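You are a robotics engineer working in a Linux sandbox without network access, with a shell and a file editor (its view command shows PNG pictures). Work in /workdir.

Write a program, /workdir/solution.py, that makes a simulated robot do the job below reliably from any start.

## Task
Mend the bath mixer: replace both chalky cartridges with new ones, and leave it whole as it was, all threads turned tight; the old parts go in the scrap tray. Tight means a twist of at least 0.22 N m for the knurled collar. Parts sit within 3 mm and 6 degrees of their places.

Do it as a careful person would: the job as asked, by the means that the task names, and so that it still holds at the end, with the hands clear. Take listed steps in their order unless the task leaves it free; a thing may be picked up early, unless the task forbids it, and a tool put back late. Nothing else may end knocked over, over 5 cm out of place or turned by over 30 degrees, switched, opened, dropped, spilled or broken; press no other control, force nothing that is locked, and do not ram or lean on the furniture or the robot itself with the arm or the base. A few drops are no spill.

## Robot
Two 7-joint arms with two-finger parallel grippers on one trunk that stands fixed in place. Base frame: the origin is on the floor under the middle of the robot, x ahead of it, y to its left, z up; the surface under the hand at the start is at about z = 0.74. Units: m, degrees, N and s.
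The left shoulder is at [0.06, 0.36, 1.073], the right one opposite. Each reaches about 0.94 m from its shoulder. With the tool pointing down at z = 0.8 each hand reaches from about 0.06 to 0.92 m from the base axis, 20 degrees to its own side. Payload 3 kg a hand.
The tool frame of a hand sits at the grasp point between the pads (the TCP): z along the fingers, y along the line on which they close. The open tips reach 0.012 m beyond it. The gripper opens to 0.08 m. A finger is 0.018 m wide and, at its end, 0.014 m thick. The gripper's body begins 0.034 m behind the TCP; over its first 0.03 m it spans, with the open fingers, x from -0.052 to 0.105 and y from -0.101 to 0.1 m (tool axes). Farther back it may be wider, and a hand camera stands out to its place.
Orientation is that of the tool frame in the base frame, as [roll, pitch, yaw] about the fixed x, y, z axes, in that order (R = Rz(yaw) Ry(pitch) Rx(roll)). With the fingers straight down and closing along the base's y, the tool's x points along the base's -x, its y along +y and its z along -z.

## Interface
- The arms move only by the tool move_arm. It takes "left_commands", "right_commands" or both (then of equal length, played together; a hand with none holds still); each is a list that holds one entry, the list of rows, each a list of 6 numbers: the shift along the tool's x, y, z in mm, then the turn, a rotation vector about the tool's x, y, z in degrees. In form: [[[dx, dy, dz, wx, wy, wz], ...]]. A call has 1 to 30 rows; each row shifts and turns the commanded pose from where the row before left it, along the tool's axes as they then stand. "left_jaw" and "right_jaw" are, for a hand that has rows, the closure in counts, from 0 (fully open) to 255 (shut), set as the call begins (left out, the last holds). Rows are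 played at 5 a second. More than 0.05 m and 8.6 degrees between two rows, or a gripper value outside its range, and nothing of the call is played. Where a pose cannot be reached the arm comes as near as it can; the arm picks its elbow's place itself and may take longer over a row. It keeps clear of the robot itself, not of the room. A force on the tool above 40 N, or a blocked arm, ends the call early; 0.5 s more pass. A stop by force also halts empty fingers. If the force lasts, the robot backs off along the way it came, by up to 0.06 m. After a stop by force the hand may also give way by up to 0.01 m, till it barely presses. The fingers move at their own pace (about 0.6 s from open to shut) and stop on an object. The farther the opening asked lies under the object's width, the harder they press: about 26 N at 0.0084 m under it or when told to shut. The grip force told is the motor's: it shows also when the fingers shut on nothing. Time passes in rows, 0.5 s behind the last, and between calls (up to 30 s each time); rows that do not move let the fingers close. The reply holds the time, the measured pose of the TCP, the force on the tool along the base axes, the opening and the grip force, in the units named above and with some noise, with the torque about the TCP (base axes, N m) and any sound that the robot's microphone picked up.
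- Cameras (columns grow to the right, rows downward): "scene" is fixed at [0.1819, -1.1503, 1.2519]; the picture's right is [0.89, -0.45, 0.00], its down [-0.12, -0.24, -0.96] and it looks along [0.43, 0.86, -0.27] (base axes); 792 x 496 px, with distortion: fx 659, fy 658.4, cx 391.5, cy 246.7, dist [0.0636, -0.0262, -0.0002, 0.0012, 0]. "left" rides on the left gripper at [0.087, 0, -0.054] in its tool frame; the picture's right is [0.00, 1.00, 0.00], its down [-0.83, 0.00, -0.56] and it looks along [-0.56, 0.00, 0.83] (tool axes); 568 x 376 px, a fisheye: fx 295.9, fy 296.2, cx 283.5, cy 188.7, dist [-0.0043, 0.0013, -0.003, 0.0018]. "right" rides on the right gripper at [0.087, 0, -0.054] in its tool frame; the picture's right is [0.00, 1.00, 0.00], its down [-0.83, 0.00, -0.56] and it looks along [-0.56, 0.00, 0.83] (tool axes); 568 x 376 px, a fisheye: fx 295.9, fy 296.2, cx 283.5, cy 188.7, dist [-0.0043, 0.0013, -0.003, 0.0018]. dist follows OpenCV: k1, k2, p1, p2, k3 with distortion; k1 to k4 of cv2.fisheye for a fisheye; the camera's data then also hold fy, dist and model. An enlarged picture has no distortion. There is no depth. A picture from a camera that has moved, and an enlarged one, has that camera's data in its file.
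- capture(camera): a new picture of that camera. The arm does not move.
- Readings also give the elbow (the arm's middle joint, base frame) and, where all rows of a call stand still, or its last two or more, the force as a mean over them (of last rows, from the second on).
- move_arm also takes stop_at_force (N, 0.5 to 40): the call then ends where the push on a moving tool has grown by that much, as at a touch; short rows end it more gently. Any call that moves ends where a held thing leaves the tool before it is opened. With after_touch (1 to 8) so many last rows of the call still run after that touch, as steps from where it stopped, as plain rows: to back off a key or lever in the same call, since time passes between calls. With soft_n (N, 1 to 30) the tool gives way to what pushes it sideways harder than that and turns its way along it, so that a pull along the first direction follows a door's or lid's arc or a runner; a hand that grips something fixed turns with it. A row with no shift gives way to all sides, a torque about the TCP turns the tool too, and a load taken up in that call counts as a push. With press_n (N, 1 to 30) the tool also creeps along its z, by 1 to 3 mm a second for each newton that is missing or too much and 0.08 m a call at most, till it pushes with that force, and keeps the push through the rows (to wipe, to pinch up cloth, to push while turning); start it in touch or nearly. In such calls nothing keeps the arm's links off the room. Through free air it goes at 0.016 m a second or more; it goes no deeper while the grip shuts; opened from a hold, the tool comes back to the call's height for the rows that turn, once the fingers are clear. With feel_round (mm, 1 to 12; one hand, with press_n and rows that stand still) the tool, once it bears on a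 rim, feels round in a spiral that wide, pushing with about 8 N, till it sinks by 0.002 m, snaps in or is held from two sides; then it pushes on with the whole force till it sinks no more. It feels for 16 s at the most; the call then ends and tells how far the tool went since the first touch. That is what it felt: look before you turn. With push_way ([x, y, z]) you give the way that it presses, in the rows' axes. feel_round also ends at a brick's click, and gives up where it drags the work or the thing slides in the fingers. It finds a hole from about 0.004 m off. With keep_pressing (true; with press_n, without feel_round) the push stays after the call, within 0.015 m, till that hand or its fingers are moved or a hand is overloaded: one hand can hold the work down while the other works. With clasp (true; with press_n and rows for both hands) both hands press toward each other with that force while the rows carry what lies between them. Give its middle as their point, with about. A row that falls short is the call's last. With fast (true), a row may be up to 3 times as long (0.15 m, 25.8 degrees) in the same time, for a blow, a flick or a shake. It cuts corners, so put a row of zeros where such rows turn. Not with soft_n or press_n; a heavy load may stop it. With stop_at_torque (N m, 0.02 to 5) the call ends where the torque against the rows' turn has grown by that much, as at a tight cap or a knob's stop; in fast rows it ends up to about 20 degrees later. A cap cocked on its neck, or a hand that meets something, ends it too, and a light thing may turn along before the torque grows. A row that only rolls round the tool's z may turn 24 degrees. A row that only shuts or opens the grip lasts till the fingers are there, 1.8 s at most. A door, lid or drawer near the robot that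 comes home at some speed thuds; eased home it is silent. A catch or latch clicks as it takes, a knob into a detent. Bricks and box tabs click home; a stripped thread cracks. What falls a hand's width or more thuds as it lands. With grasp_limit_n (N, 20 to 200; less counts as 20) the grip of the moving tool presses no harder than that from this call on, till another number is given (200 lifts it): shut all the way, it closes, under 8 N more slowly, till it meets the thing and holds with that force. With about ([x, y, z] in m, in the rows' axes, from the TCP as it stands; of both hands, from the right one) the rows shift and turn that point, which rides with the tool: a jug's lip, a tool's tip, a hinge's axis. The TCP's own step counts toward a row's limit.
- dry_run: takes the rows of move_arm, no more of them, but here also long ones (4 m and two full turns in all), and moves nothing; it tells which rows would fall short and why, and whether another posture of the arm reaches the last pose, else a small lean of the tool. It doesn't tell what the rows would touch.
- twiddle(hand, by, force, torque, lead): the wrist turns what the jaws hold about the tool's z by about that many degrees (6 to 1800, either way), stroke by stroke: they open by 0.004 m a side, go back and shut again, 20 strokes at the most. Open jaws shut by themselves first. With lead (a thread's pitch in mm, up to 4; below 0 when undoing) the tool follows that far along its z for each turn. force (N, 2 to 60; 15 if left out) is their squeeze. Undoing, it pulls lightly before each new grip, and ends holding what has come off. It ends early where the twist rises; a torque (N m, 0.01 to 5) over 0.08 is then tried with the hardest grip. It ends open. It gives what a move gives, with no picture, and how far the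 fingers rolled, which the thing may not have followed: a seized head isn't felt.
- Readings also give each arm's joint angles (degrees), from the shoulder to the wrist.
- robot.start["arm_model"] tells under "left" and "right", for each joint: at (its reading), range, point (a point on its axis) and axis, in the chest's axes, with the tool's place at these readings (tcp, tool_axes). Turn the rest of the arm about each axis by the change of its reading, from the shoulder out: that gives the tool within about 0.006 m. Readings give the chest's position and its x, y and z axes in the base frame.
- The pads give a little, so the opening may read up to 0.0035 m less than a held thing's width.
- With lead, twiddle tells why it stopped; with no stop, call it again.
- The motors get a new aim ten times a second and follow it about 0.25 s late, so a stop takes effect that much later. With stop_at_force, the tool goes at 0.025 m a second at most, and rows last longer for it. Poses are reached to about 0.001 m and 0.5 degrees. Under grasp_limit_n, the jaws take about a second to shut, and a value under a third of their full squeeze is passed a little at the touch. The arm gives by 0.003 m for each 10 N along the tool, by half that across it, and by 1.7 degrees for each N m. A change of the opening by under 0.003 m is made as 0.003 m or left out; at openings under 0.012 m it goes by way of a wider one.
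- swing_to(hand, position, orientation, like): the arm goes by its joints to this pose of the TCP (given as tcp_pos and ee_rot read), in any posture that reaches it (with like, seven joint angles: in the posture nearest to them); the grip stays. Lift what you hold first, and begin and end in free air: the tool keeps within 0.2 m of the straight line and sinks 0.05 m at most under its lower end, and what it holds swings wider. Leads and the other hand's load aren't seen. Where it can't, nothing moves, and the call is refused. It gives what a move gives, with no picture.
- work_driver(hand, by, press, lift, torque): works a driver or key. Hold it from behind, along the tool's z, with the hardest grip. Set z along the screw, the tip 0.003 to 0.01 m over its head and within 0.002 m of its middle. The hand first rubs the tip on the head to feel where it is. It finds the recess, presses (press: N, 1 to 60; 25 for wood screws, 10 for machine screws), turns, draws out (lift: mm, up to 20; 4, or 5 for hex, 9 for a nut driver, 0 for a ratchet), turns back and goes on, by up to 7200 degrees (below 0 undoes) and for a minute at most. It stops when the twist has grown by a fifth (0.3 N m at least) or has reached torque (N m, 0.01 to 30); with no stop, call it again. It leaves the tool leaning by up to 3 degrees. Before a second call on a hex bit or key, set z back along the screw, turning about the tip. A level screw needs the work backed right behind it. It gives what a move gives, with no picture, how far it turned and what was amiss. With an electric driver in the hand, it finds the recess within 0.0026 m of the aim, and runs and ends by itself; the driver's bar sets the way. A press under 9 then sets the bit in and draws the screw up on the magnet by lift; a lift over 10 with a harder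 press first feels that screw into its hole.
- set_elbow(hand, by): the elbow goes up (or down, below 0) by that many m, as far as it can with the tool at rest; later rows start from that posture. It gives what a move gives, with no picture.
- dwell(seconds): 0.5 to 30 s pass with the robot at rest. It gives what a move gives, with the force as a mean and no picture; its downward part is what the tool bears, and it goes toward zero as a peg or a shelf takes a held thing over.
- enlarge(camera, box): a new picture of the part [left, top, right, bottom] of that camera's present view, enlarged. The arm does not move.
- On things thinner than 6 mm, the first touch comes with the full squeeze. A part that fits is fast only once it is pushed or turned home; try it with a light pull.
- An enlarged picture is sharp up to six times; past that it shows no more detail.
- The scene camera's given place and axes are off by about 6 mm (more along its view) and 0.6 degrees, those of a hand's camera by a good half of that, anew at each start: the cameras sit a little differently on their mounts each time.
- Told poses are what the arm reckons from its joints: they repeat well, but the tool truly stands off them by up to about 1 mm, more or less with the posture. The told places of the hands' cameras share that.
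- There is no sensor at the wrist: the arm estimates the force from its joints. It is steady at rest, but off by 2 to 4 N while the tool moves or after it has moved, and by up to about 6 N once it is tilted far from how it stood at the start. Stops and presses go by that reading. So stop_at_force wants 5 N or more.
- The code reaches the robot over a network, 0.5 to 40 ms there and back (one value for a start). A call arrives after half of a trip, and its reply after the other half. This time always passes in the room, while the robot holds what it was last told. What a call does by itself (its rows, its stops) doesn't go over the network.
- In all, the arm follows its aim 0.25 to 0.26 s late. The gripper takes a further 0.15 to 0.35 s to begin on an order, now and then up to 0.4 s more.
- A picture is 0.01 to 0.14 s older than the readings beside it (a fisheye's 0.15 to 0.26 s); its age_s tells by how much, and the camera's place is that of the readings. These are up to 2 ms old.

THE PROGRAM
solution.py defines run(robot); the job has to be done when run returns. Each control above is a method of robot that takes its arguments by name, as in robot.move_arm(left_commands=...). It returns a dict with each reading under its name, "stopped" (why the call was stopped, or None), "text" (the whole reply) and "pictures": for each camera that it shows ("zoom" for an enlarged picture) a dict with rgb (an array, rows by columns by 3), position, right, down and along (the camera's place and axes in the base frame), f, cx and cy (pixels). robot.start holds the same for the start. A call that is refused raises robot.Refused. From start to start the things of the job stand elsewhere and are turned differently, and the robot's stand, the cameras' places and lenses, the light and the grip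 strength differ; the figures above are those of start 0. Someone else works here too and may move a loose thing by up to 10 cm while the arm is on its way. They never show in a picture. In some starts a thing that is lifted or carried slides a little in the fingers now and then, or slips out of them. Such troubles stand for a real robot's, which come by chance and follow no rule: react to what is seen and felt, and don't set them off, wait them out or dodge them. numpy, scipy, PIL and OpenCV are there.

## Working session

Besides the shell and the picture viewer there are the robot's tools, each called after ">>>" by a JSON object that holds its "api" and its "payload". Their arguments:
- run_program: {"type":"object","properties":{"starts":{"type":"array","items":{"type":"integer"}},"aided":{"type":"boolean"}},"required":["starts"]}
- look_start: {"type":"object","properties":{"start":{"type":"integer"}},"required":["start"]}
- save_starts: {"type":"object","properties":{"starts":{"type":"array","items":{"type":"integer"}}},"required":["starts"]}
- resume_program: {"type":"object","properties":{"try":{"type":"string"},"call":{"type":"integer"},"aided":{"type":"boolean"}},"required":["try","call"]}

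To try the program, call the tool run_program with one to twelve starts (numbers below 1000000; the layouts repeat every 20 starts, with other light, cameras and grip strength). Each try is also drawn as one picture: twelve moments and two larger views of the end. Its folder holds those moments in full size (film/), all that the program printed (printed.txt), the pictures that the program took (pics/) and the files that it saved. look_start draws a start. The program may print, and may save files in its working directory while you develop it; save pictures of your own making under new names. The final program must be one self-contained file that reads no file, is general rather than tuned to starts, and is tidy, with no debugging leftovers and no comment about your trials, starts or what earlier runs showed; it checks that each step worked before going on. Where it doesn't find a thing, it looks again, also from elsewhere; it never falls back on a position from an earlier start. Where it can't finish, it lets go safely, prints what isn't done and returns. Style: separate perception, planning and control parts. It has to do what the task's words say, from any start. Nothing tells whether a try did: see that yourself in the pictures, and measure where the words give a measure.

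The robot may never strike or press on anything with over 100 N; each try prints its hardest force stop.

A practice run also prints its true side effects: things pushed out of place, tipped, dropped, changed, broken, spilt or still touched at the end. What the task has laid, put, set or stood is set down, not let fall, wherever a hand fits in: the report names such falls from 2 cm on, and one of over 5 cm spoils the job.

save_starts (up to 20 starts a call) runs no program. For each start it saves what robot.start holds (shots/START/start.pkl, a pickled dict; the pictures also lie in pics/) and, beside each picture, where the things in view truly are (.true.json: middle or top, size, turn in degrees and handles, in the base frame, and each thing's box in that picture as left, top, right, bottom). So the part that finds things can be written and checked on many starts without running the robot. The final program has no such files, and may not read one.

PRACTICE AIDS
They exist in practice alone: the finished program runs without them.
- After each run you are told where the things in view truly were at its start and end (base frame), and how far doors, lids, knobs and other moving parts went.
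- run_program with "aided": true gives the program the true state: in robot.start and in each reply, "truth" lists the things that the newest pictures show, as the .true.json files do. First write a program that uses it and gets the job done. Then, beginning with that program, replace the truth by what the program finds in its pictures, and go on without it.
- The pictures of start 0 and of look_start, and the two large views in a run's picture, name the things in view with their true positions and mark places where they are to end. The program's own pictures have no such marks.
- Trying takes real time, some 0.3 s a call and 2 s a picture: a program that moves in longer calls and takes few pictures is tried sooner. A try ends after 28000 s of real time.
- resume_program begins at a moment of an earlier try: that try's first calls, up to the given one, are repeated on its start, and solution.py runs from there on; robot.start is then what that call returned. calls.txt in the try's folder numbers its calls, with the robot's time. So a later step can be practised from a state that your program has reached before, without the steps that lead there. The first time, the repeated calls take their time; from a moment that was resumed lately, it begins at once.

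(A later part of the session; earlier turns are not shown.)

```bash
cd /workdir && cat src/40_planning.py src/50_control.py
```

```text
# ======================================================================================================
# Planning: which hand takes a part how, and where it goes
# ======================================================================================================

DOWN = turn("y", 180)      # the tool pointing down, with its camera on the robot's side
SPARE_OPENING = 24 * MM    # how much wider than a part the jaws open,
TIGHT_OPENING = 10 * MM    # and how much where there is little room
CARRY_HEIGHT = 38 * MM     # of a load over the table
FREE_HEIGHT = 0.16         # of an empty hand over the table
MEETING = np.array([0.45, 0.0, 0.0])    # over this point one hand passes a part to the other
MARGIN = 3 * MM            # the least gap that a hand keeps
DRAG = 45 * MM             # how far a part is drawn out of a corner at one go
LEANS = (0, -12, 12, -24, 24, -34, 36, 48)
FINGERTIPS = ((0.0, (-14, 14)), (0.08, (40, 54)), (0.08, (-54, -40)))    # an opening, and the tip's span in mm


def tool_pose(position, yaw=0.0, lean=0.0):
    """The tool pointing down; a lean above 0 lifts its camera."""
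    return pose(position, turn("z", yaw) @ DOWN @ turn("y", lean))


def cheapest_first(options, surcharge):
    """The options, each given after its cost, by that cost plus a surcharge that is worked out as late as may be."""
    heap = [(cost, index, False, option) for index, (cost, option) in enumerate(options) if cost < np.inf]
    heapq.heapify(heap)
    while heap:
        cost, index, settled, option = heapq.heappop(heap)
        if settled:
            yield option
        elif (extra := surcharge(option)) < np.inf:
            heapq.heappush(heap, (cost + extra, index, True, option))


class Reach:
    """What an arm can reach, going by its model."""

    def __init__(self, start, side):
        model = start["arm_model"][side]
        points, tool = np.array(model["point"]), np.array(model["tool_axes"]).T
        self.shoulder = start["chest position"] + points[1] @ np.array(start["chest axes"])
        self.length = np.linalg.norm(points[3] - points[1]) + np.linalg.norm(points[5] - points[3])
        wrist = (points[5] - model["tcp"]) @ tool
        self.wrist_back, self.wrist_aside = -wrist[2], np.hypot(*wrist[:2])
        self.easy_joints = [float(angle) for angle in model["at"]]
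        self.mid_roll, self.roll_sense = np.mean(model["range"][6]), np.sign(model["axis"][6] @ tool[:, 2])
        self.easy_yaw = heading((tool @ DOWN.T)[:, 0]) + (self.mid_roll - model["at"][6]) * model["axis"][6][2]

    def wrist(self, tool):
        flange = apply(tool, (0, 0, -self.wrist_back))
        inward = self.shoulder - flange
        return flange + unit(inward - tool[:3, 2] * (inward @ tool[:3, 2])) * self.wrist_aside

    def split(self, tool):
        """The tool's yaw, within the turn that the wrist can make, and its lean as a rotation vector."""
        lean = unit(np.cross(-UP, tool[:3, 2])) * angle_between(-UP, tool[:3, 2])
        yaw = heading((turn_by(-lean) @ tool[:3, :3] @ DOWN.T)[:, 0])
        return self.easy_yaw + wrap(yaw - self.easy_yaw), lean

    def strain(self, tool, yaw=0.0):
        """How awkward a pose is for the arm, or infinity; `yaw` is the tool's turn that suits best."""
        slack = self.length - np.linalg.norm(self.wrist(tool) - self.shoulder)
        own_yaw, lean = self.split(tool)
        if slack < 0.008 or abs(own_yaw - self.easy_yaw) > 150:
            return np.inf
        return max(0.0, 0.03 - slack) / 0.01 + abs(own_yaw - yaw) / 90 + np.linalg.norm(lean) / 8

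    def way(self, start, end, step, turn_step):
        """Poses from one to the other, with the wrist turning the way that it can."""
        (first_yaw, first_lean), (last_yaw, last_lean) = self.split(start), self.split(end)
        turning = abs(last_yaw - first_yaw) + np.linalg.norm(last_lean - first_lean)
        count = int(np.ceil(max(np.linalg.norm(end[:3, 3] - start[:3, 3]) / step, turning / turn_step, 1)))
        states = np.linspace([*start[:3, 3], first_yaw, *first_lean], [*end[:3, 3], last_yaw, *last_lean], count + 1)
        return [pose(state[:3], turn_by(state[4:]) @ turn("z", state[3]) @ DOWN) for state in states[1:]]


class Relief:
    """The heights of some bodies as seen from straight above, on a map of small cells."""
    CELL, CORNER, SIZE = MARGIN / 2, np.array([0.15, -0.66]), (660, 880)

    def __init__(self, bodies):
        bodies = [Body(HOLLOW_TRAY, body.place) if body.solids is TRAY else body for body in bodies]
        points = np.vstack([np.zeros((1, 3)), *(body.skin(MARGIN) for body in bodies)])
        self.layers = [np.zeros(self.SIZE, np.float32)]
        np.maximum.at(self.layers[0], self.cells(points), points[:, 2])

    def cells(self, points):
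        return tuple(np.clip((points[:, :2] - self.CORNER) / self.CELL, 0, np.subtract(self.SIZE, 1)).astype(int).T)

    def rise(self, points, margins=1):
        """How far the points have to rise to keep that many margins from the bodies."""
        while len(self.layers) <= margins:
            self.layers.append(cv2.dilate(self.layers[-1], disc(2)) + np.float32(MARGIN))
        return float((self.layers[margins][self.cells(points)] - points[:, 2]).max())


@functools.cache
def hand_skin(opening_mm):
    return np.vstack([Body(jaws(opening_mm * MM), np.eye(4)).skin(), Body(WRIST, np.eye(4)).skin(10 * MM)])


@dataclass(eq=False)
class Goal:
    """Where a part is to be set down."""
    places: list
    holder: Thing = None
    keyed: bool = False        # whether its turn about its axis matters
    most_lean: float = 56.0    # of the tool
    tips: tuple = ()           # the angles by which the part may be tipped when it is let go


@dataclass
class Hold:
    """A way of taking a part."""
    hand: "Hand"
    tool: np.ndarray
    grasp: Grasp               # None if the fingers just take it as it comes
    opening: float
    drag: np.ndarray = None    # if it is not gripped at all: the way that a fingertip draws it


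class Planner:
    """Works out poses and ways for the hands from what is known of the world.  It moves nothing."""

    def __init__(self, world):
        self.world = world
        self.tried = []    # the tool poses tried since a part last came to hand or to rest

    def relief(self, but=()):
        return Relief(self.world.bodies(but) + self.world.hazards())

    def with_tap(self, part, holder):
        """The part and, if it is on a tap or meant for one, the tap and all that is on it."""
        return [part, holder, *self.world.held_by(holder)] if holder in self.world.taps else [part]

    @staticmethod
    def hull(hand, tool, opening):
        """Points on the outside of the hand and of its wrist."""
        joint = Body(JOINT, pose(hand.reach.wrist(tool)))
        return np.vstack([apply(tool, hand_skin(round(opening / MM))), joint.skin(10 * MM)])

    def crowding(self, hand, tool, opening, relief):
        """How tight it is for the hand to come straight down to that pose, from 0 on, or infinity."""
        hull = self.hull(hand, tool, opening)
        if hull[:, 2].min() < self.world.table + MARGIN or relief.rise(hull) > 0:
            return np.inf
        return 1.5 * sum(relief.rise(hull, margins) > 0 for margins in (2, 3, 4))

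    def is_free(self, hand, tool):
        """Whether the open hand has reach and room at that pose."""
        return hand.reach.strain(tool) < np.inf and self.relief().rise(self.hull(hand, tool, FULL_OPENING), 4) < 0

    def lookout(self, hand, spot, yaw, lean, distance):
        """The pose from which the hand's camera looks at that spot of the table, if the hand can take it."""
        target = np.array([*spot[:2], self.world.table])
        tool = tool_pose((0, 0, 0), yaw, lean)
        tool = shifted(tool, target - apply(tool @ hand.camera.in_tool, UP * distance))
        return tool if self.is_free(hand, tool) else None

    def clear_of_floor(self, tool, opening, part):
        """The tool pose, lifted if need be so that the fingers keep off what the part rests on."""
        floor = min(self.world.floor(part.middle)[2], part.body.skin()[:, 2].min())
        tips = apply(tool, lattice([-9.5 * MM, 9.5 * MM], np.array([-1, 1]) * (opening / 2 + 14 * MM), [12 * MM]))
        return lifted(tool, max(0.0, floor + MARGIN + 0.5 * MM - tips[:, 2].min()))

    def misgiving(self, tool):
        """A surcharge for a pose that has just been tried in vain."""
        return 6 * sum(np.abs(tool - other)[:3, :3].max() < 0.35 and np.abs(tool - other)[:3, 3].max() < 0.015
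                       for other in self.tried)

    def holds(self, hand, part):
        """The ways in which the hand can take the part squarely, the best first."""
        place, kind, options = part.place, part.kind, []
        on_tap = part.holder in self.world.taps
        screwed = on_tap and kind is COLLARS and not part.lying
        if kind.period:
            closings = [(spun(place, 45 + 90 * quarter)[:3, 1], 0) for quarter in range(4)]
        elif part.lying:
            across = unit(np.cross(place[:3, 2], UP))
            closings = [(turn("z", side + off) @ across, abs(off) / 4) for side in (0, 180) for off in (0, -15, 15)]
        else:
            closings = [(turn("z", angle)[:, 1], 0) for angle in range(0, 360, 15)]
        grasps = kind.grasps[:1] if on_tap else kind.low_grasps * part.lying + kind.grasps
        leans = (0,) if screwed else (0, -6, 6, -12, 12, -20, 20, -30, 30, 40, 50)
        for (rank, grasp), (closing, skew), lean in itertools.product(enumerate(grasps), closings, leans):
            if abs(closing[2]) < 0.4:
                tool = backed(tool_pose(apply(place, UP * grasp.height), heading(closing) - 90, lean), grasp.beyond)
                tool = self.clear_of_floor(tool, grasp.width, part)
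                cost = hand.reach.strain(tool, hand.reach.easy_yaw * screwed) + 5 * rank + skew + self.misgiving(tool)
                if part.lying and part.tilt < 70:
                    cost += angle_between(tool[:3, 2], -place[:3, 2]) / 6
                options += [(cost + extra, Hold(hand, tool, grasp, grasp.width + spare))
                            for spare, extra in ((SPARE_OPENING, 0), (TIGHT_OPENING, 4))]
        relief = self.relief(self.with_tap(part, part.holder))
        return cheapest_first(options, lambda hold: self.crowding(hand, hold.tool, hold.opening, relief))

    def grabs(self, hand, part):
        """Any ways in which the fingers can get round a part that lies in a tight spot, the best first."""
        own, relief = Relief([part.body]), Relief(self.world.bodies([part]))
        skin, options = part.body.skin(2 * MM), []
        heights = [part.kind.height / 2, *(height for height in part.kind.ends if part.lying)]
        centres = [apply(part.place, UP * height) for height in heights]
        for centre, skew, lean, roll in itertools.product(centres, range(0, 360, 15), LEANS, (0, -9, 9, -18, 18)):
            tool = tool_pose(centre, heading(part.place[:3, 2]) + skew, lean) @ pose(rotation=turn("x", roll))
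            local = apply(inverse(tool), skin)
            between = local[np.abs(local[:, 0]) < 15 * MM, 1]
            least = np.ptp(between) + TIGHT_OPENING
            cost = hand.reach.strain(tool) + 3 * bool(skew % 90 and part.lying) + self.misgiving(tool)
            if least > FULL_OPENING or cost == np.inf:
                continue
            for opening, aside in ((least, 0), *itertools.product([(least + FULL_OPENING) / 2, FULL_OPENING], (-1, 1))):
                shift = (between.min() + between.max() + aside * (opening - least)) / 2
                moved = self.clear_of_floor(tool @ pose((0, shift, 0)), opening, part)
                if abs((inverse(moved) @ [*centre, 1])[2]) < 9 * MM:
                    options.append((cost + (opening - least) / 0.015, Hold(hand, moved, None, opening)))

        def crowding(hold):
            if own.rise(self.hull(hand, hold.tool, hold.opening)) > 0:
                return np.inf
            return max(self.crowding(hand, hold.tool, width, relief) for width in np.linspace(hold.opening, 0.02, 3))

        return cheapest_first(options, crowding)

    def drags(self, hand, part):
        """The ways in which a fingertip on top of the part can draw it toward the open, the best first."""
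        others, skin = self.world.bodies([part]), part.body.skin(2 * MM)
        relief, top = Relief(others), skin[skin[:, 2] > skin[:, 2].max() - MM].mean(axis=0)
        ways = np.array([turn("z", angle)[:, 0] * DRAG for angle in range(0, 360, 20)])

        def room(points):
            return np.min([body.distance(points) for body in others], axis=0)

        gains = room(part.middle + ways) - room(part.middle) - 0.3 * ways[:, 0]
        ways = [(gain, way) for gain, way in zip(gains, ways)
                if gain > 5 * MM and room(np.linspace(skin, skin + way, 4)[1:]).min() > -2 * MM]
        options = []
        for (opening, pad), yaw, lean, roll in itertools.product(FINGERTIPS, range(0, 360, 15), LEANS, (0, -12, 12)):
            tool = tool_pose((0, 0, 0), yaw, lean) @ pose(rotation=turn("x", roll))
            tips = apply(tool, lattice([-9.5, 9.5], pad, [12]) * MM)
            tool = shifted(tool, top - tips[tips[:, 2] < tips[:, 2].min() + MM].mean(axis=0))
            cost = self.crowding(hand, tool, opening, relief) + self.misgiving(tool)
            if cost < np.inf:
                options += [(cost + hand.reach.strain(tool) - gain / (5 * MM), Hold(hand, tool, None, opening, way))
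                            for gain, way in ways]
        return cheapest_first(options, lambda hold: sum(
            self.crowding(hand, shifted(hold.tool, share * hold.drag), hold.opening, relief) for share in (0.5, 1)))

    def is_blocked(self, hold, part):
        """Whether a known thing stands where the hand is to go."""
        bodies = self.world.bodies(self.with_tap(part, part.holder))
        return Relief(bodies).rise(self.hull(hold.hand, hold.tool, hold.opening), 0) > 0

    @staticmethod
    def follow(tool, part, before):
        """The tool pose that was meant for the part at the pose `before`, moved along with it."""
        if part.kind.period:
            yaw = heading((part.place[:3, :3] @ before[:3, :3].T)[:, 0])
        else:
            yaw = wrap(heading(part.place[:3, 2]) - heading(before[:3, 2])) if part.lying else 0.0
        return swivelled(shifted(tool, part.middle - apply(before, UP * part.kind.height / 2)), part.middle, yaw)

    def puts(self, hand, part, grip, width, goal):
        """The poses at which the hand can set the part down, the best first; `grip` is its pose in the tool."""
        kind, options, on_tap = part.kind, [], goal.holder in self.world.taps
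        firm = abs(inverse(grip)[2, 3] - kind.grasps[0].height - kind.grasps[0].beyond) < 6 * MM
        spins, tips = range(0, 360, 90 if goal.keyed else 15), (0, *goal.tips, *np.negative(goal.tips))
        for (rank, level), spin, tip in itertools.product(enumerate(goal.places), spins, tips):
            middle = apply(level, UP * kind.height / 2)
            place = swivelled(level, middle, spin)
            if tip:
                place = swivelled(place, middle, tip, (place @ inverse(grip))[:3, 1])
                place = lifted(place, level[2, 3] - Body(kind.solids, place).skin()[:, 2].min())
            tool = place @ inverse(grip)
            if angle_between(tool[:3, 2], -UP) <= goal.most_lean and (firm or not on_tap):
                cost = hand.reach.strain(tool) + 0.3 * rank + 3 * (goal.keyed and spin != 0) + abs(tip) / 2
                options.append((cost + self.misgiving(tool), place))
        relief = self.relief(self.with_tap(part, goal.holder))

        def crowding(place):
            if not on_tap and not self.has_room(part, place, goal.holder):
                return np.inf
            return self.crowding(hand, place @ inverse(grip), width + SPARE_OPENING, relief)

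        return cheapest_first(options, crowding)

    @staticmethod
    def takes(taker, part, grip, width):
        """The ways in which the other hand can take the part out of a hand, in that hand's tool frame."""
        options, giver = [], Body(jaws(width + SPARE_OPENING) + WRIST, np.eye(4))
        spins = heading(inverse(grip)[:3, 1]) + np.arange(0, 360, part.kind.period or 30)
        for (rank, grasp), spin, lean in itertools.product(enumerate(part.kind.grasps), spins, (0, -12, 12, -25, 25)):
            tool = grip @ backed(tool_pose(UP * grasp.height, spin, lean), grasp.beyond)
            options.append((5 * rank + abs(lean) / 4, Hold(taker, tool, grasp, grasp.width + SPARE_OPENING)))

        def crowding(hold):
            skin = Body(jaws(hold.opening), hold.tool).skin(), Body(WRIST, hold.tool).skin(10 * MM)
            shifts = 0, -0.02 * hold.tool[:3, 2], -0.05 * hold.tool[:3, 2], 0.02 * UP, 0.05 * UP
            gap = min(giver.distance(np.vstack(skin) + shift).min() for shift in shifts)
            return np.inf if gap < 4 * MM else max(0.0, 8 * MM - gap) / MM

        return cheapest_first(options, crowding)

    def meetings(self, giver, part, grip, width, taker):
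        """Poses at which a hand can hold out its part, each with the hold that the other takes, the best first."""
        relief, toward = self.relief(), unit((taker.reach.shoulder - giver.reach.shoulder) * [0, 1, 0])
        options = []
        for rank, hold in enumerate(itertools.islice(self.takes(taker, part, grip, width), 4)):
            for roll in range(0, 360, 15):
                tool = pose(MEETING + UP * self.world.table, turn("y", roll) @ turn_onto(UP - hold.tool[:3, 2], toward))
                hulls = [self.hull(giver, tool, width + SPARE_OPENING), Body(part.kind.solids, tool @ grip).skin()]
                hulls += [self.hull(taker, backed(tool @ hold.tool, back), hold.opening) for back in (0, 0.06, 0.12)]
                lift = self.lift(np.vstack(hulls), relief, CARRY_HEIGHT)
                tool = lifted(tool, lift + 0.01)
                held = Hold(taker, tool @ hold.tool, hold.grasp, hold.opening)
                strain = sum(hand.reach.strain(place, hand.reach.easy_yaw)
                             for hand, place in ((giver, tool), (taker, held.tool)))
                options.append((strain + 0.3 * rank + lift / 0.03, (tool, held)))
        return cheapest_first(options, lambda option: 0)

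    @staticmethod
    def set_at(part, spot, upright):
        """The part's pose on a level surface at that spot: upright, or as it last lay."""
        if upright or angle_between(part.rested[:3, 2], UP) < 50:
            return pose(spot)
        place = pose(-part.rested[:3, 2] * part.kind.height / 2, part.rested[:3, :3])
        return shifted(place, spot - UP * Body(part.kind.solids, place).skin()[:, 2].min())

    def on_table(self, part, near, hands, upright=True):
        """Free spots of the table, near a point, that all these hands reach with ease."""
        spots = lattice(np.arange(0.36, 0.72, 0.02), np.arange(-0.44, 0.45, 0.02), [self.world.table])
        room = np.min([body.distance(spots + UP * height) for body in self.world.bodies([part]) + self.world.hazards()
                       for height in (0.01, 0.05)], axis=0)
        costs = np.linalg.norm((spots - near)[:, :2], axis=1) + 5 * np.maximum(0.09 - room, 0)
        costs[room < 0.05] = np.inf
        for hand in hands:
            distance = np.linalg.norm((spots - hand.reach.shoulder)[:, :2], axis=1)
            costs[(distance > hand.reach.length - 0.02) | (distance < 0.36)] = np.inf
        chosen = []
        while len(chosen) < 6 and costs.min() < np.inf:
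            chosen.append(spots[costs.argmin()])
            costs[np.linalg.norm(spots - chosen[-1], axis=1) < 0.05] = np.inf
        if not chosen:
            raise Trouble(f"the table has no room for the {part.name}")
        return Goal([self.set_at(part, spot, upright) for spot in chosen], tips=part.kind.settles * upright)

    def in_tray(self, part):
        """Spots well inside the tray, as far from what is in it as may be."""
        tray = self.world.tray
        spots = apply(tray.place, lattice([-0.024, 0, 0.024], [-0.024, 0, 0.024], [TRAY_FLOOR]))
        others = [other.body.distance(spots + UP * 0.01) for other in self.world.held_by(tray) if other is not part]
        room = np.min(others, axis=0) if others else 0.06 - np.abs(np.linalg.norm(spots - tray.middle, axis=1) - 0.026)
        return Goal([self.set_at(part, spot, False) for spot in spots[np.argsort(-room)]], tray, most_lean=35)

    def has_room(self, part, place, tray):
        """Whether the part would stand free at that pose, and well inside the tray if it is meant for that."""
        skin = Body(part.kind.solids, place).skin()
        if tray is not None and (tray.lost or np.abs(apply(inverse(tray.place), skin)[:, :2]).max() > 0.05):
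            return False
        others = self.world.bodies([part, tray]) + self.world.hazards()
        return all(body.distance(skin).min() > 4 * MM for body in others)

    @staticmethod
    def on_tap(part, tap):
        place = lifted(spun(tap.place, tap.handle_turn), part.kind.rest)
        return Goal([place], tap, keyed=bool(part.kind.period), most_lean=14)

    def lift(self, points, relief, least):
        """How far the points have to rise to keep well over the relief, and `least` over the table."""
        return max(relief.rise(points, 4), self.world.table + least - points[:, 2].min())

    def over_the_top(self, hand, way, relief):
        """The poses of a way, lifted into one arch over all that stands under it; a load is kept low."""
        load = [Body(part.kind.solids, part.local).skin() for part in self.world.held_by(hand)]
        opening, least = (hand.width, CARRY_HEIGHT) if load else (FULL_OPENING, FREE_HEIGHT)
        straight = np.array([tool[2, 3] for tool in way])
        hulls = (np.vstack([self.hull(hand, tool, opening), *(apply(tool, skin) for skin in load)]) for tool in way)
        heights = straight + [self.lift(hull, relief, least) for hull in hulls]
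        heights = np.max([heights, np.r_[heights[1:], 0], np.r_[0, heights[:-1]]], axis=0)
        kept = [0, -1] if load else slice(None)
        heights[kept] = np.maximum(heights, straight)[kept]
        heights = np.minimum(np.maximum.accumulate(heights), np.maximum.accumulate(heights[::-1])[::-1])
        return [lifted(tool, rise) for tool, rise in zip(way, heights - straight)]

    def routes(self, hand, target):
        """Ways from over the hand to over the target, the best first; a load rather goes round things than over."""
        relief, start, reach = self.relief(), hand.place, hand.reach
        straight = [start, *reach.way(start, target, 0.015, 8)]
        ways = [straight]
        if self.world.held_by(hand) and level_distance(start[:3, 3], target[:3, 3]) > 0.1:
            for offset in lattice([-0.18, -0.12, -0.06, 0], [-0.12, -0.06, 0, 0.06, 0.12], [0]):
                corner = shifted(straight[len(straight) // 2], offset)
                if offset.any() and reach.strain(corner) < np.inf:
                    ways.append([start, *reach.way(start, corner, 0.015, 8), *reach.way(corner, target, 0.015, 8)])
        routes = [self.over_the_top(hand, way, relief) for way in ways]
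        lowest = min(tool[2, 3] for route in routes for tool in route)

        def exposure(route):
            points = np.array([tool[:3, 3] for tool in route])
            return np.linalg.norm(np.diff(points[:, :2], axis=0), axis=1) @ (points[1:, 2] - lowest + 0.015)

        costs = [exposure(route) for route in routes]
        return [routes[index] for index in np.argsort(costs)[:4] if costs[index] < 0.9 * costs[0]] + routes[:1]


# ======================================================================================================
# Control: the hands
# ======================================================================================================

FULL_OPENING = 0.08
STILL = [0.0] * 6
GIVE = 0.15 * MM       # how far the arm bends for each N from the side


def rows_through(start, poses):
    """The rows of move_arm that lead through these poses."""
    steps = [inverse(before) @ after for before, after in zip([start, *poses], poses)]
    return [[*map(float, step[:3, 3] / MM), *map(float, Rotation.from_matrix(step[:3, :3]).as_rotvec(degrees=True))]
            for step in steps]


class Hand:
    """One arm with its gripper and its camera, and their latest readings."""

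    def __init__(self, robot, side):
        self.robot, self.side = robot, side
        self.read(robot.start)
        self.reach = Reach(robot.start, side)
        self.camera = Camera(robot, side, self.place)

    def read(self, reply):
        self.place = pose(reply[f"{self.side}_tcp_pos"], turn("xyz", reply[f"{self.side}_ee_rot"]))
        self.force = np.array(reply[f"{self.side}_ft_force"])
        self.width = 0.0 if "left the tool" in reply.get("text", "") else reply[f"{self.side}_gripper_width"]
        self.joints = reply[f"{self.side}_joint angles"]
        return reply

    @property
    def twisted(self):
        """Whether the arm's shoulder is wound up, which narrows its reach."""
        return np.abs(self.joints[:3]).max() > 100

    def play(self, rows, opening=None, **options):
        """Plays the rows; tells why they were stopped, if they were."""
        if opening is not None:
            options[f"{self.side}_jaw"] = int(np.clip(round(255 * (1 - opening / FULL_OPENING)), 0, 255))
        for first in range(0, len(rows), 30):
            reply = self.read(self.robot.move_arm(**{f"{self.side}_commands": [rows[first:first + 30]]}, **options))
            if reply["stopped"]:
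                return reply["stopped"]
        return None

    def way(self, poses, step, turn_step):
        return [tool for before, after in zip([self.place, *poses], poses)
                for tool in self.reach.way(before, after, step, turn_step)]

    def move(self, *poses, step=0.035, **options):
        return self.play(rows_through(self.place, self.way(poses, step, 8.4)) + [STILL], **options)

    def shift(self, offset, step, **options):
        return self.move(shifted(self.place, offset), step=step, **options)

    def can_follow(self, poses):
        rows = rows_through(self.place, self.way(poses, 0.4, 60))
        return "fall short" not in self.robot.dry_run(**{f"{self.side}_commands": [rows]})["text"]

    def set_jaws(self, opening):
        self.play([STILL] * 5, opening)

    def align(self, miss, tolerance=0.3 * MM):
        """Shifts the tool until the offset that `miss` gives is small."""
        for gain in (1.0, 0.7, 0.6, 0.5, 0.5):
            if np.linalg.norm(miss()) < tolerance:
                break
            self.shift(gain * miss(), 0.01)

    def press(self, force, depth, miss=lambda: np.zeros(3)):
        """Goes down step by step until the tool bears what `force` gives or has gone that deep.

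        The arm bends sideways under load, so each step also takes up the offset that `miss` gives.
        Tells how far the arm is bent at the end.
        """
        start, unloaded, sent = self.place[:3, 3], self.force, np.zeros(3)
        while -sent[2] < depth + 0.03:
            load = self.force - unloaded
            if load[2] > force() or start[2] - self.place[2, 3] > depth:
                break
            aside = load * [1, 1, 0]
            step = 0.7 * miss() + unit(aside) * max(0.0, np.linalg.norm(aside) - 3.5) * GIVE
            step[2] = -2 * MM if load[2] < 21 else -1.2 * MM
            if self.shift(step, 1.2 * MM):
                return np.zeros(3)
            sent += step
        return self.place[:3, 3] - start - sent

    def push(self, *how):
        """Presses, and lets off again."""
        self.shift(self.press(*how), 3 * MM)

    def touch_down(self, depth):
        """Goes down slowly until the tool meets something, and takes its weight off that."""
        if self.shift(-UP * depth, 1.8 * MM, stop_at_force=6):
            self.shift(UP * MM, MM)

    def feel_round(self):
        """Feels for the hole round the point on which the held part bears."""
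        self.play([STILL] * 5, press_n=8, feel_round=3, push_way=[*map(float, -self.place[2, :3])])

    def tug(self):
        """Pulls lightly at what the jaws hold; tells whether it came along, and lets off if not."""
        height, unloaded = self.place[2, 3], self.force[2]
        stopped = self.shift(UP * 6 * MM, 2 * MM)
        came = self.place[2, 3] > height + 4 * MM and self.force[2] > unloaded - 6
        if not came and not stopped:
            self.shift(UP * (self.place[2, 3] - height - 6 * MM), 2 * MM)
        return came

    def twiddle(self, **options):
        return self.read(self.robot.twiddle(hand=self.side, **options))

    def roll(self, degrees, times):
        self.play([[0, 0, 0, 0, 0, float(degrees)]] * times + [STILL])

    def unwind(self):
        """Rolls the tool back if the wrist is near an end of its range."""
        roll = self.joints[6] - self.reach.mid_roll
        if abs(roll) > 125:
            self.roll(-15 * np.sign(roll) * self.reach.roll_sense, int(abs(roll) / 15 - 6))

    def untwist(self):
        """Goes back to the posture that the arm began with, at the same pose of the tool; it needs free air."""
        orientation = Rotation.from_matrix(self.place[:3, :3]).as_euler("xyz", degrees=True)
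        with contextlib.suppress(self.robot.Refused):
            self.read(self.robot.swing_to(hand=self.side, position=self.place[:3, 3].tolist(),
                                          orientation=orientation.tolist(), like=self.reach.easy_joints))

    def wrench(self):
        """Turns what the jaws hold clockwise, as hard as their pads allow."""
        self.roll(3, 5)
```

```bash
cd /workdir && cat /tmp/ed.py; cat /tmp/odd.py; cat build.sh; cat dev/mkresume.sh; cat dev/sum.sh; sed -n 1,256p src/20_view.py
```

```text
def sub(path, old, new, count=1):
    s=open(path).read()
    assert s.count(old)>=1, (path, old)
    open(path,'w').write(s.replace(old,new,count))
def between(path, a, b, new):
    s=open(path).read()
    i=s.index(a); j=s.index(b,i) if b else len(s)
    open(path,'w').write(s[:i]+new+s[j:])
import sys,time,pickle; sys.path.insert(0,'/workdir/dev')
from oddposes import *
out=[]
for c in cases():
    if len(sys.argv)>2 and sys.argv[2] not in c[2]: continue
    job,h,v,thing,spot=setup(c); t=time.process_time()
    s=job.sight.recognise(h,thing,spot)
    ok=s.place is not None
    print(c[0],c[1],c[2],f"was {c[5]:.2f} tilt {c[4]:.0f} | now {s.support:.2f}",f"tilt {S.angle_between(s.place[:3,2],S.UP):.0f} d {np.linalg.norm(s.place[:3,3]-c[3])*1000:.1f}" if ok else '',f"{time.process_time()-t:.1f}s",flush=True)
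#!/bin/bash
cd /workdir
if [ "$1" = dev ]; then cat src/*.py dev/debug.py $2 > solution.py; else cat src/*.py > solution.py; fi
python3 -c "import runpy;runpy.run_path('solution.py')" && wc -l solution.py
#!/bin/bash
# usage: mkresume.sh RUN CALL [extra.py]
cd /workdir
python3 -c "print('\\n_PK='+repr(open('runs/$1/state%04d.pkl'%$2,'rb').read()))" > tmp/pk.py
cat src/*.py dev/debug.py tmp/pk.py dev/resume.py $3 > solution.py
python3 -c "import runpy;runpy.run_path('solution.py')" && echo ok
#!/bin/bash
# usage: sum.sh NNN
for d in /workdir/runs/$1_*; do echo "== $d"; grep "PRINT\|hand_over\|lay_down\|\] drag\|STOP" $d/log.txt | grep -v twiddle | cut -c1-${2:-200}; done

# ======================================================================================================
# Perception: pictures, and shapes fitted to their edges
# ======================================================================================================

EDGE_DIRECTIONS = 8
FAINT_EDGE = 4.0       # the slope, in grey levels a pixel, that counts as half an edge


def disc(radius):
    steps = np.arange(-radius, radius + 1)
    return (np.hypot(steps, steps[:, None]) < radius + 0.3).astype(np.uint8)


def saturate(strength):
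    return strength ** 2 / (strength ** 2 + FAINT_EDGE ** 2)


class View:
    """A picture and its camera.  `mount` turns the camera's told pose into its true one."""

    def __init__(self, picture, mount=np.eye(4)):
        self.rgb = np.ascontiguousarray(picture["rgb"][..., :3])
        axes = np.array([picture["right"], picture["down"], picture["along"]], float).T
        self.told = pose(picture["position"], Rotation.from_matrix(axes).as_matrix())
        self.place = self.told @ mount
        self.focal = np.array([picture["f"], picture.get("fy", picture["f"])], float)
        self.centre = np.array([picture["cx"], picture["cy"]], float)
        self.fisheye = np.array(picture["dist"], float) if picture.get("model") == "fisheye" else None
        self.size = np.array(self.rgb.shape[1::-1])
        self._maps = {}

    @property
    def eye(self):
        return self.place[:3, 3]

    def project(self, points, camera=None):
        local = apply(inverse(self.place if camera is None else camera), points)
        if self.fisheye is None:
            return local[..., :2] / np.maximum(local[..., 2:], 1e-6) * self.focal + self.centre
        radius = np.hypot(local[..., :1], local[..., 1:2]) + 1e-12
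        angle = np.arctan2(radius, local[..., 2:])
        angle = angle * np.polyval([*self.fisheye[::-1], 1.0], np.minimum(angle, 1.3) ** 2)
        return local[..., :2] * (angle / radius) * self.focal + self.centre

    def rays(self, pixels):
        flat = (np.asarray(pixels, float) - self.centre) / self.focal
        if self.fisheye is None:
            return unit(np.concatenate([flat, np.ones_like(flat[..., :1])], -1)) @ self.place[:3, :3].T
        bent = angle = np.linalg.norm(flat, axis=-1, keepdims=True)
        for _ in range(4):
            angle = bent / np.polyval([*self.fisheye[::-1], 1.0], angle ** 2)
        return np.concatenate([unit(flat) * np.sin(angle), np.cos(angle)], -1) @ self.place[:3, :3].T

    def on_level(self, pixels, height):
        """Where the pixels' rays meet the level plane at that height."""
        rays = self.rays(pixels)
        return self.eye + rays * ((height - self.eye[2]) / np.minimum(rays[..., 2:], -1e-3))

    def shows(self, pixels, margin=2):
        return ((pixels >= margin) & (pixels <= self.size - 1 - margin)).all(axis=-1)

    def pixel_size(self, point):
        """How many metres one pixel spans at that point."""
        return float(np.linalg.norm(point - self.eye) / self.focal[0])

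    def sample(self, image, pixels):
        shape = np.shape(pixels)[:-1] + image.shape[2:]
        if not len(pixels):
            return np.zeros(shape)
        grid = np.asarray(pixels, np.float32).reshape(len(pixels), -1, 2)
        return cv2.remap(image, grid, None, cv2.INTER_LINEAR, borderMode=cv2.BORDER_REPLICATE).reshape(shape)

    def smooth(self):
        return cv2.GaussianBlur(self.rgb.astype(np.float32), (0, 0), 0.7 if self.fisheye is not None else 1.0)

    def tones(self):
        """For each pixel the logarithms of red over green, of blue over green, and of green."""
        red, green, blue = cv2.split(np.log(self.smooth + 8))
        return cv2.merge([red - green, blue - green, green])

    def slopes(self):
        """The picture's slopes along x and y, colour by colour, relative to its brightness."""
        scale = 0.125 * 150.0 / max(float(np.percentile(self.smooth, 60)), 40.0)
        return [cv2.Sobel(self.smooth, cv2.CV_32F, *order, scale=scale) for order in ((1, 0), (0, 1))]

    def pixels(self):
        return np.stack(np.meshgrid(*map(np.arange, self.size)), -1)

    def silhouette(self, bodies, grow=0):
        """The pixels that the bodies cover, and those within `grow` pixels of them."""
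        mask = np.zeros(self.rgb.shape[:2], np.uint8)
        for body in bodies:
            for skin in body.skins(12 * MM):
                skin = skin[(skin - self.eye) @ self.place[:3, 2] > 0.01]
                if len(skin):
                    cv2.fillConvexPoly(mask, cv2.convexHull(np.round(self.project(skin)).astype(np.int32)), 1)
        return cv2.dilate(mask, disc(grow)) > 0

    def slope_across(self, pixels, normals):
        """The strength of an edge at these pixels that runs square to the normals."""
        along_x, along_y = (self.sample(slope, pixels) for slope in self.slopes)
        across = np.linalg.norm(along_x * normals[..., :1] + along_y * normals[..., 1:], axis=-1)
        lengthwise = np.linalg.norm(along_y * normals[..., :1] - along_x * normals[..., 1:], axis=-1)
        return np.maximum(across - lengthwise, 0)

    def edge_maps(self, slack):
        """For each direction of the normal, how well an edge shows within `slack` pixels (0 to 1)."""
        if slack not in self._maps:
            if slack == 0:
                xx, xy, yy = ((a * b).sum(axis=-1) for a, b in itertools.combinations_with_replacement(self.slopes, 2))
                angles = np.arange(EDGE_DIRECTIONS) * np.pi / EDGE_DIRECTIONS
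                across = np.sqrt(np.maximum([c * c * xx + 2 * c * s * xy + s * s * yy
                                             for c, s in zip(np.cos(angles), np.sin(angles))], 0))
                strength = np.maximum(across - np.roll(across, EDGE_DIRECTIONS // 2, axis=0), 0)
                self._maps[0] = saturate(strength).astype(np.float32)
            else:
                self._maps[slack] = np.array([cv2.GaussianBlur(cv2.dilate(layer, disc(slack)), (0, 0), 0.5 * slack)
                                              for layer in self.edge_maps(0)])
        return self._maps[slack]


def facing(points, eye, body):
    """Which of the points on the body the body itself does not hide from the eye."""
    steps = np.geomspace(0.5 * MM, 130 * MM, 36)[:, None]
    return ~body.contains(points[:, None] + unit(eye - points)[:, None] * steps, 0.1 * MM).any(axis=1)


def unhidden(points, eye, blockers):
    """Which of the points none of the blockers hides from the eye."""
    reach = np.linalg.norm(eye - points, axis=1)[:, None, None]
    steps = np.minimum(np.r_[0.3, 1, np.arange(2, 40, 2), np.arange(40, 200, 5)][:, None] * MM, reach - 0.03)
    sights, seen = points[:, None] + unit(eye - points)[:, None] * steps, np.ones(len(points), bool)
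    for blocker in blockers:
        seen[seen] = ~blocker.contains(sights[seen], 0.0).any(axis=1)
    return seen


class Outline:
    """The edges of a body that a view ought to show, as short pieces."""

    def __init__(self, view, body, blockers=(), spacing=6.0):
        self.view, self.place = view, body.place
        size = view.pixel_size(body.place[:3, 3])
        points, tangents = body.edges(view.eye, max(spacing * size, 0.8 * MM))
        shown = view.shows(view.project(points))
        shown[shown] = facing(points[shown], view.eye, body)
        seen = unhidden(points[shown], view.eye, blockers)
        points, tangents = points[shown][seen], tangents[shown][seen]
        self.weight = min(1.0, seen.sum() / (0.35 * len(seen) + 1))    # little can be told from a mostly hidden body
        self.local = apply(inverse(body.place), points)
        self.pixels = view.project(points)
        self.normals = unit(view.project(points + 0.05 * MM * tangents) - self.pixels) @ [[0, 1], [-1, 0]]

    def scores(self, places, slack, most=160):
        """How well the picture bears out the outline with the body at each of these nearby poses."""
        if not len(self.local):
            return np.zeros(len(places))
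        pick = np.linspace(0, len(self.local) - 1, min(most, len(self.local))).astype(int)
        angles = np.arctan2(self.normals[pick, 1], self.normals[pick, 0])
        layers = np.round(angles / np.pi * EDGE_DIRECTIONS).astype(int) % EDGE_DIRECTIONS
        points = self.local[pick] @ places[:, :3, :3].transpose(0, 2, 1) + places[:, None, :3, 3]
        pixels = np.round(self.view.project(points)).astype(int)
        columns, rows = np.clip(pixels, 0, self.view.size - 1).transpose(2, 0, 1)
        return self.weight * (self.view.edge_maps(slack)[layers, rows, columns] * self.view.shows(pixels)).mean(axis=1)

    def matches(self, spread):
        """For each piece, how far along its normal the likeliest edge lies, and how much it counts."""
        offsets = np.arange(-np.ceil(3 * spread + 1), np.ceil(3 * spread + 1) + 0.25, 0.5)
        if not len(self.local):
            return np.zeros(0), np.zeros(0)
        normals = self.normals[:, None]
        line = self.pixels[:, None] + offsets[:, None] * normals
        sideways = normals @ [[0, 1], [-1, 0]]
        strength = np.mean([self.view.slope_across(line + step * sideways, normals) for step in (-1.5, 0, 1.5)], axis=0)
        before, peak, after = strength[:, :-2], strength[:, 1:-1], strength[:, 2:]
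        exact = offsets[1:-1] + 0.25 * np.clip((after - before) / np.maximum(2 * peak - before - after, 1e-6), -1, 1)
        merit = (peak >= before) * (peak > after) * saturate(peak) * np.exp(-0.5 * (exact / spread) ** 2)
        best = np.arange(len(merit)), (merit * peak ** 0.3).argmax(axis=1)
        return exact[best], merit[best]

    def support(self):
        """The share of the outline that the picture shows."""
        return float(self.weight * self.matches(1.2)[1].sum() / (len(self.local) + 5))


@dataclass
class Sighting:
    """A pose, and the share of the outline that a picture bears out there."""
    place: np.ndarray = None
    support: float = 0.0

    @property
    def good(self):
        return self.support >= 0.45

    @property
    def plain(self):
        """Whether it can be trusted even where the thing was not expected."""
        return self.support >= 0.6


def refine(view, body, pivot, doubt, blockers):
    """Draws the body onto the picture's edges by least squares.

    `doubt` holds the standard deviations of its shifts (mm) along and its turns about the pivot's axes.
    """
    def place(step):
        return pivot @ nudge(step) @ inverse(pivot) @ body.place

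    step, doubt = np.zeros(6), np.array(doubt, float)
    for spread in (3.0, 2.0, 2.0, 1.5, 1.2, 1.0):
        outline = Outline(view, Body(body.solids, place(step)), blockers)
        offsets, weights = outline.matches(spread)
        slopes = np.array([((view.project(apply(place(step + 1e-3 * change), outline.local)) - outline.pixels)
                            * outline.normals).sum(axis=1) / 1e-3 for change in np.diag(doubt)]).T
        weights = weights / max(spread, 2.0) ** 2
        stiffness = slopes.T @ (slopes * weights[:, None]) + np.eye(6)
        step = step + np.linalg.solve(stiffness, slopes.T @ (weights * offsets) - step / doubt) * doubt
    return Sighting(place(step), Outline(view, Body(body.solids, place(step)), blockers).support())


def sweep(outline, axes, reach, step, slack, count):
    """The best few poses on a grid of shifts round the outline's own, each with its score."""
    shifts = lattice(*(np.arange(-np.ceil(most / step), np.ceil(most / step) + 1) * step for most in reach)) @ axes.T
    places = np.tile(outline.place, (len(shifts), 1, 1))
    places[:, :3, 3] += shifts
    scores, best = outline.scores(places, slack), []
    for _ in range(count):
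        index = scores.argmax()
        best.append((scores[index], places[index]))
        scores[np.linalg.norm(shifts - shifts[index], axis=1) < 1.8 * step] = 0
    return best


def fit(view, solids, guesses, reach, doubt, blockers=(), pivot=None):
    """Finds the solids in the picture, up to `reach` mm from one of the guessed poses.

    Reach and doubt go by the pivot's axes; without one, by the base's axes at the solids' origin.
    """
    axes, reach = np.eye(3) if pivot is None else pivot[:3, :3], np.array(reach) * MM
    size = view.pixel_size(guesses[0][:3, 3])
    step = max(2.5 * size, reach.max() / (16 if np.count_nonzero(reach) < 3 else 6))
    slack = int(round(0.7 * step / size))
    rough = [found for guess in guesses
             for found in sweep(Outline(view, Body(solids, guess), blockers), axes, reach, step, slack, 4)]
    rough.sort(key=lambda found: -found[0])
    finer = [sweep(Outline(view, Body(solids, place), blockers), axes, np.minimum(reach, step), step / 3,
                   max(1, slack // 3), 1)[0] for _, place in rough[:8]]
    finer.sort(key=lambda found: -found[0])
    return max((refine(view, Body(solids, place), pose(place[:3, 3]) if pivot is None else pivot, doubt, blockers)
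                for _, place in finer[:2]), key=lambda sighting: sighting.support)
```

```bash
cd /workdir && grep -n "recognise\|PRINT\|note_resting\|plan" runs/038_start65/log.txt | sed -n 1,400p | awk -F: '{print}' | cut -c1-190 | grep -n -i -B3 -A3 "no hand finds" | head -60; cat dev/debug.py | head -80
```

```text
232-688:[943 t2244]   fit385 recognise cold handle sup 0.39 [ 0.6481 -0.1569  0.7749] tilt 158.1 yaw 84 moved [ -4.3 -19.7   1.1] err [-0.6 -2.3  2.6] 5.6s
233-689:[943 t2244]   fit386 recognise cold handle sup 0.41 [ 0.6482 -0.1581  0.775 ] tilt 160.0 yaw 89 moved [ 0.5 -0.8  0.1] err [-0.5 -2.7  2.5] 0.5s
234-691:[943 t2244] plan ['cold handle']
235:692:[943 t2244] PRINT Trying again, as no hand finds a way to move the cold handle.
236-695:[949 t2313]   fit387 recognise cold handle sup 0.23 [ 0.6627 -0.2986  0.744 ] tilt 0.1 yaw 67 moved [-4.6  6.5  0. ] err  0.8s
237-696:[949 t2313]   fit388 recognise cold handle sup 0.21 [ 0.6407 -0.3071  0.7536] tilt 48.0 yaw 62 moved [-18.3   7.3   0.2] err  5.8s
238-697:[949 t2313]   fit389 recognise cold handle sup 0.25 [ 0.6551 -0.2866  0.7783] tilt 133.4 yaw -18 moved [-21.6  11.6   4.3] err  5.4s
--
284-755:[993 t2476]   fit435 recognise old cold cartridge sup 0.13 [0.3459 0.0162 0.76  ] tilt 104.8 yaw -55 moved [14.8 -9.   0.2] err  1.5s
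285-756:[994 t2476]   fit436 recognise cold handle sup 0.64 [ 0.6527 -0.1592  0.7401] tilt 0.0 yaw -3 moved [-4.2 17.2  0.1] err [-0.3 -0.2 -0.4] 0.7s
286-758:[994 t2476] plan ['cold handle']
287:759:[994 t2476] PRINT Trying again, as no hand finds a way to move the cold handle.
288-762:[1000 t2532]   fit437 recognise cold handle sup 0.24 [ 0.6627 -0.2986  0.7437] tilt 0.2 yaw 67 moved [-4.5  6.4 -0.3] err  0.8s
289-763:[1000 t2532]   fit438 recognise cold handle sup 0.32 [ 0.6591 -0.2919  0.7782] tilt 154.8 yaw 72 moved [-4.7  7.   0.6] err  5.7s
290-764:[1000 t2532]   fit439 recognise cold handle sup 0.29 [ 0.6591 -0.2916  0.7786] tilt 153.2 yaw 72 moved [0.1 0.3 0.4] err  0.5s
--
351-835:[1041 t2723]   fit500 recognise cold handle sup 0.19 [ 0.6738 -0.1312  0.7511] tilt 63.3 yaw -102 moved [-14.6 -21.1   0.1] err  6.0s
352-836:[1041 t2723]   fit501 recognise cold handle sup 0.23 [ 0.709  -0.107   0.7711] tilt 114.9 yaw -66 moved [19.5  6.2  1. ] err  5.6s
353-838:[1041 t2723] plan ['cold handle']
354:839:[1041 t2723] PRINT Trying again, as no hand finds a way to move the cold handle.
355-842:[1047 t2793]   fit502 recognise cold handle sup 0.24 [ 0.6628 -0.2985  0.7446] tilt 0.2 yaw 76 moved [-4.2  6.2  0.6] err  0.8s
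356-843:[1047 t2793]   fit503 recognise cold handle sup 0.34 [ 0.6581 -0.2908  0.7786] tilt 154.9 yaw 71 moved [-5.4  7.9  1. ] err  5.8s
357-844:[1047 t2793]   fit504 recognise cold handle sup 0.33 [ 0.658  -0.2908  0.7789] tilt 153.3 yaw 76 moved [-0.6 -0.3  0.3] err  0.5s


# ---------------- development add-on ----------------
import time as _time, os as _os, pickle as _pickle
np.set_printoptions(precision=4, suppress=True, linewidth=170)
_T0=_time.time(); _state={'n':0,'t':0,'truth':[],'calls':0,'k':0}
_print=print
def _log(*a):
    with open('log.txt','a') as f: _print(f"[{_state['calls']} t{_state['t']:.0f}]",*a,file=f)
def print(*a):
    _log('PRINT',*a)
    if not a[0].startswith('Trying'): _print(a[0][:160])
class _Robot:
    def __init__(s,r): s._r=r; s.start=r.start; s.Refused=r.Refused
    def __getattr__(s,name):
        f=getattr(s._r,name)
        def call(**kw):
            rep=f(**kw); _state['calls']+=1; _state['t']=rep.get('t',_state['t'])
            if rep.get('truth'): _state['truth']=rep['truth']
            extra=[l.replace('the force on the tool changed by as much as was asked; the commanded pose now lies on the row\'s line, as far along as the tool got','force') for l in rep['text'].split('\n') if not l.startswith(("left_","right_","chest","t:","stops so far")) and "joints allow" not in l]
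            if name in('move_arm','twiddle'):
                side=kw.get('hand') or ('left' if 'left_commands' in kw else 'right')
                opts={k:v for k,v in kw.items() if not k.endswith('commands') and k not in('push_way','hand')}
                if rep['stopped'] or extra or name=='twiddle' or set(opts)-{side+'_jaw'} or _VERBOSE:
                    _log('  ',name,side,opts,'p',rep[side+'_tcp_pos'],rep[side+'_ee_rot'],'F',rep[side+'_ft_force'],'T',rep[side+'_wrist_torque'],'w',rep[side+'_gripper_width'],'g',rep[side+'_gripper_force'],'STOP' if rep['stopped'] else '',extra)
            if name=='dry_run' and 'short' in rep['text']: _log('   dry',rep['text'][:150])
            return rep
        return call
_VERBOSE=False
_fit=fit
def fit(view,solids,guesses,reach,doubt,blockers=(),pivot=None):
    t=_time.process_time(); s=_fit(view,solids,guesses,reach,doubt,blockers,pivot)
    import sys; who=sys._getframe(1); who=who.f_back if who.f_code.co_name=='fit_resting' else who; thing=who.f_locals.get('thing') or who.f_locals.get('part') or who.f_locals.get('tap')
    g=min(guesses,key=lambda g:np.abs(g-s.place).sum()); _state['k']+=1
    mid=s.place[:3,3] if thing is None else apply(s.place,UP*thing.kind.height/2)
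    tr=[x for x in _state['truth'] if 'centre' in x and np.linalg.norm(np.array(x['centre'])-mid)<0.012] if thing is not None and thing.kind is not PILLARS else []
    err=min([(mid-np.array(x['centre']))*1000 for x in tr],key=np.linalg.norm).round(1) if tr else ''
    _log(f"  fit{_state['k']}",who.f_code.co_name,getattr(thing,'name',''),f"sup {s.support:.2f}",s.place[:3,3],f"tilt {angle_between(s.place[:3,2],UP):.1f} yaw {heading(s.place[:3,0]):.0f} moved",((s.place[:3,3]-g[:3,3])*1000).round(1),'err',err,f"{_time.process_time()-t:.1f}s")
    im=view.rgb.copy(); o=Outline(view,Body(solids,s.place),blockers,spacing=5)
    for u in o.pixels: cv2.circle(im,(int(round(u[0]*16)),int(round(u[1]*16))),10,(0,255,0) if s.good else (255,0,0),-1,cv2.LINE_AA,4)
    cv2.putText(im,f"{_state['k']} {who.f_code.co_name} {getattr(thing,'name','')} {s.support:.2f}",(3,14),0,0.5,(255,0,255),1,cv2.LINE_AA)
    cv2.imwrite(f"fit{_state['k']:03d}.jpg",im[...,::-1],[cv2.IMWRITE_JPEG_QUALITY,85])
    return s
def _trace(cls,name,after=None):
    f=getattr(cls,name)
    def g(self,*a,**k):
        names=[getattr(x,'name',None) or getattr(x,'side',None) for x in a]
        _log(name,[n for n in names if n]); r=f(self,*a,**k)
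        if after: after(self,a,r)
        return r
    setattr(cls,name,g)
def _yl(hand,tool):
    y,l=hand.reach.split(tool); return f"{hand.side} {tool[:3,3]} yaw {y:.0f} lean {np.linalg.norm(l):.0f}"
_trace(Job,'plan',lambda s,a,r:_log('   ->',_yl(r.hand,r.tool),r.grasp and r.grasp.height,round(r.opening,3),r.drag))
for _n in ('measure_tap','pick','stand','fit_on','tighten','release','find_again','inspect','regrip','hand_over','lay_down','drag'): _trace(Job,_n)
_trace(Sight,'take_stock',lambda s,a,r:_log('   lost',[t.name for t in s.world.things if t.lost],'strays',[b.place[:2,3] for b in s.world.strays],'leaflet',s.world.leaflet is not None))
_trace(Camera,'calibrate',lambda s,a,r:_log('   mount',s.mount[:3,3]*1000,Rotation.from_matrix(s.mount[:3,:3]).as_rotvec(degrees=True),'tap',r,'res',[((apply(v.told@s.mount@inverse(v.place)@p,UP*0.09)-UP*0.09-r)*1000).round(1).tolist() for v,p in a[0]]))
def _save(job):
    w=job.world; idx=lambda t: None if t is None else t.side if isinstance(t,Hand) else w.things.index(t)
    d={'things':[(t.local,t.lost,t.rested,idx(t.holder)) for t in w.things],'taps':[(t.handle_turn,t.tight,idx(t.new)) for t in w.taps],
       'mixer':w.mixer,'leaflet':w.leaflet,'cams':[(h.camera.mount,h.camera.table_tone) for h in job.hands],
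       'start':{k:({s:{a:(np.zeros((*b.shape[:2],0),np.uint8) if a=='rgb' else b) for a,b in p.items()} for s,p in v.items()} if k=='pictures' else v) for k,v in job.robot.start.items() if k!='truth'}}
    _pickle.dump(d,open(f"state{_state['calls']:04d}.pkl",'wb'))
def _saving(name):
    f=getattr(Job,name)
    def g(self,*a): _save(self); return f(self,*a)
    setattr(Job,name,g)
for _n in ('advance','find_again','tighten'): _saving(_n)
_run=run
def run(robot):
    _run(_Robot(robot)); _log('end cpu',_time.process_time(),'real',_time.time()-_T0,'rss',__import__('resource').getrusage(0).ru_maxrss/1024)
```

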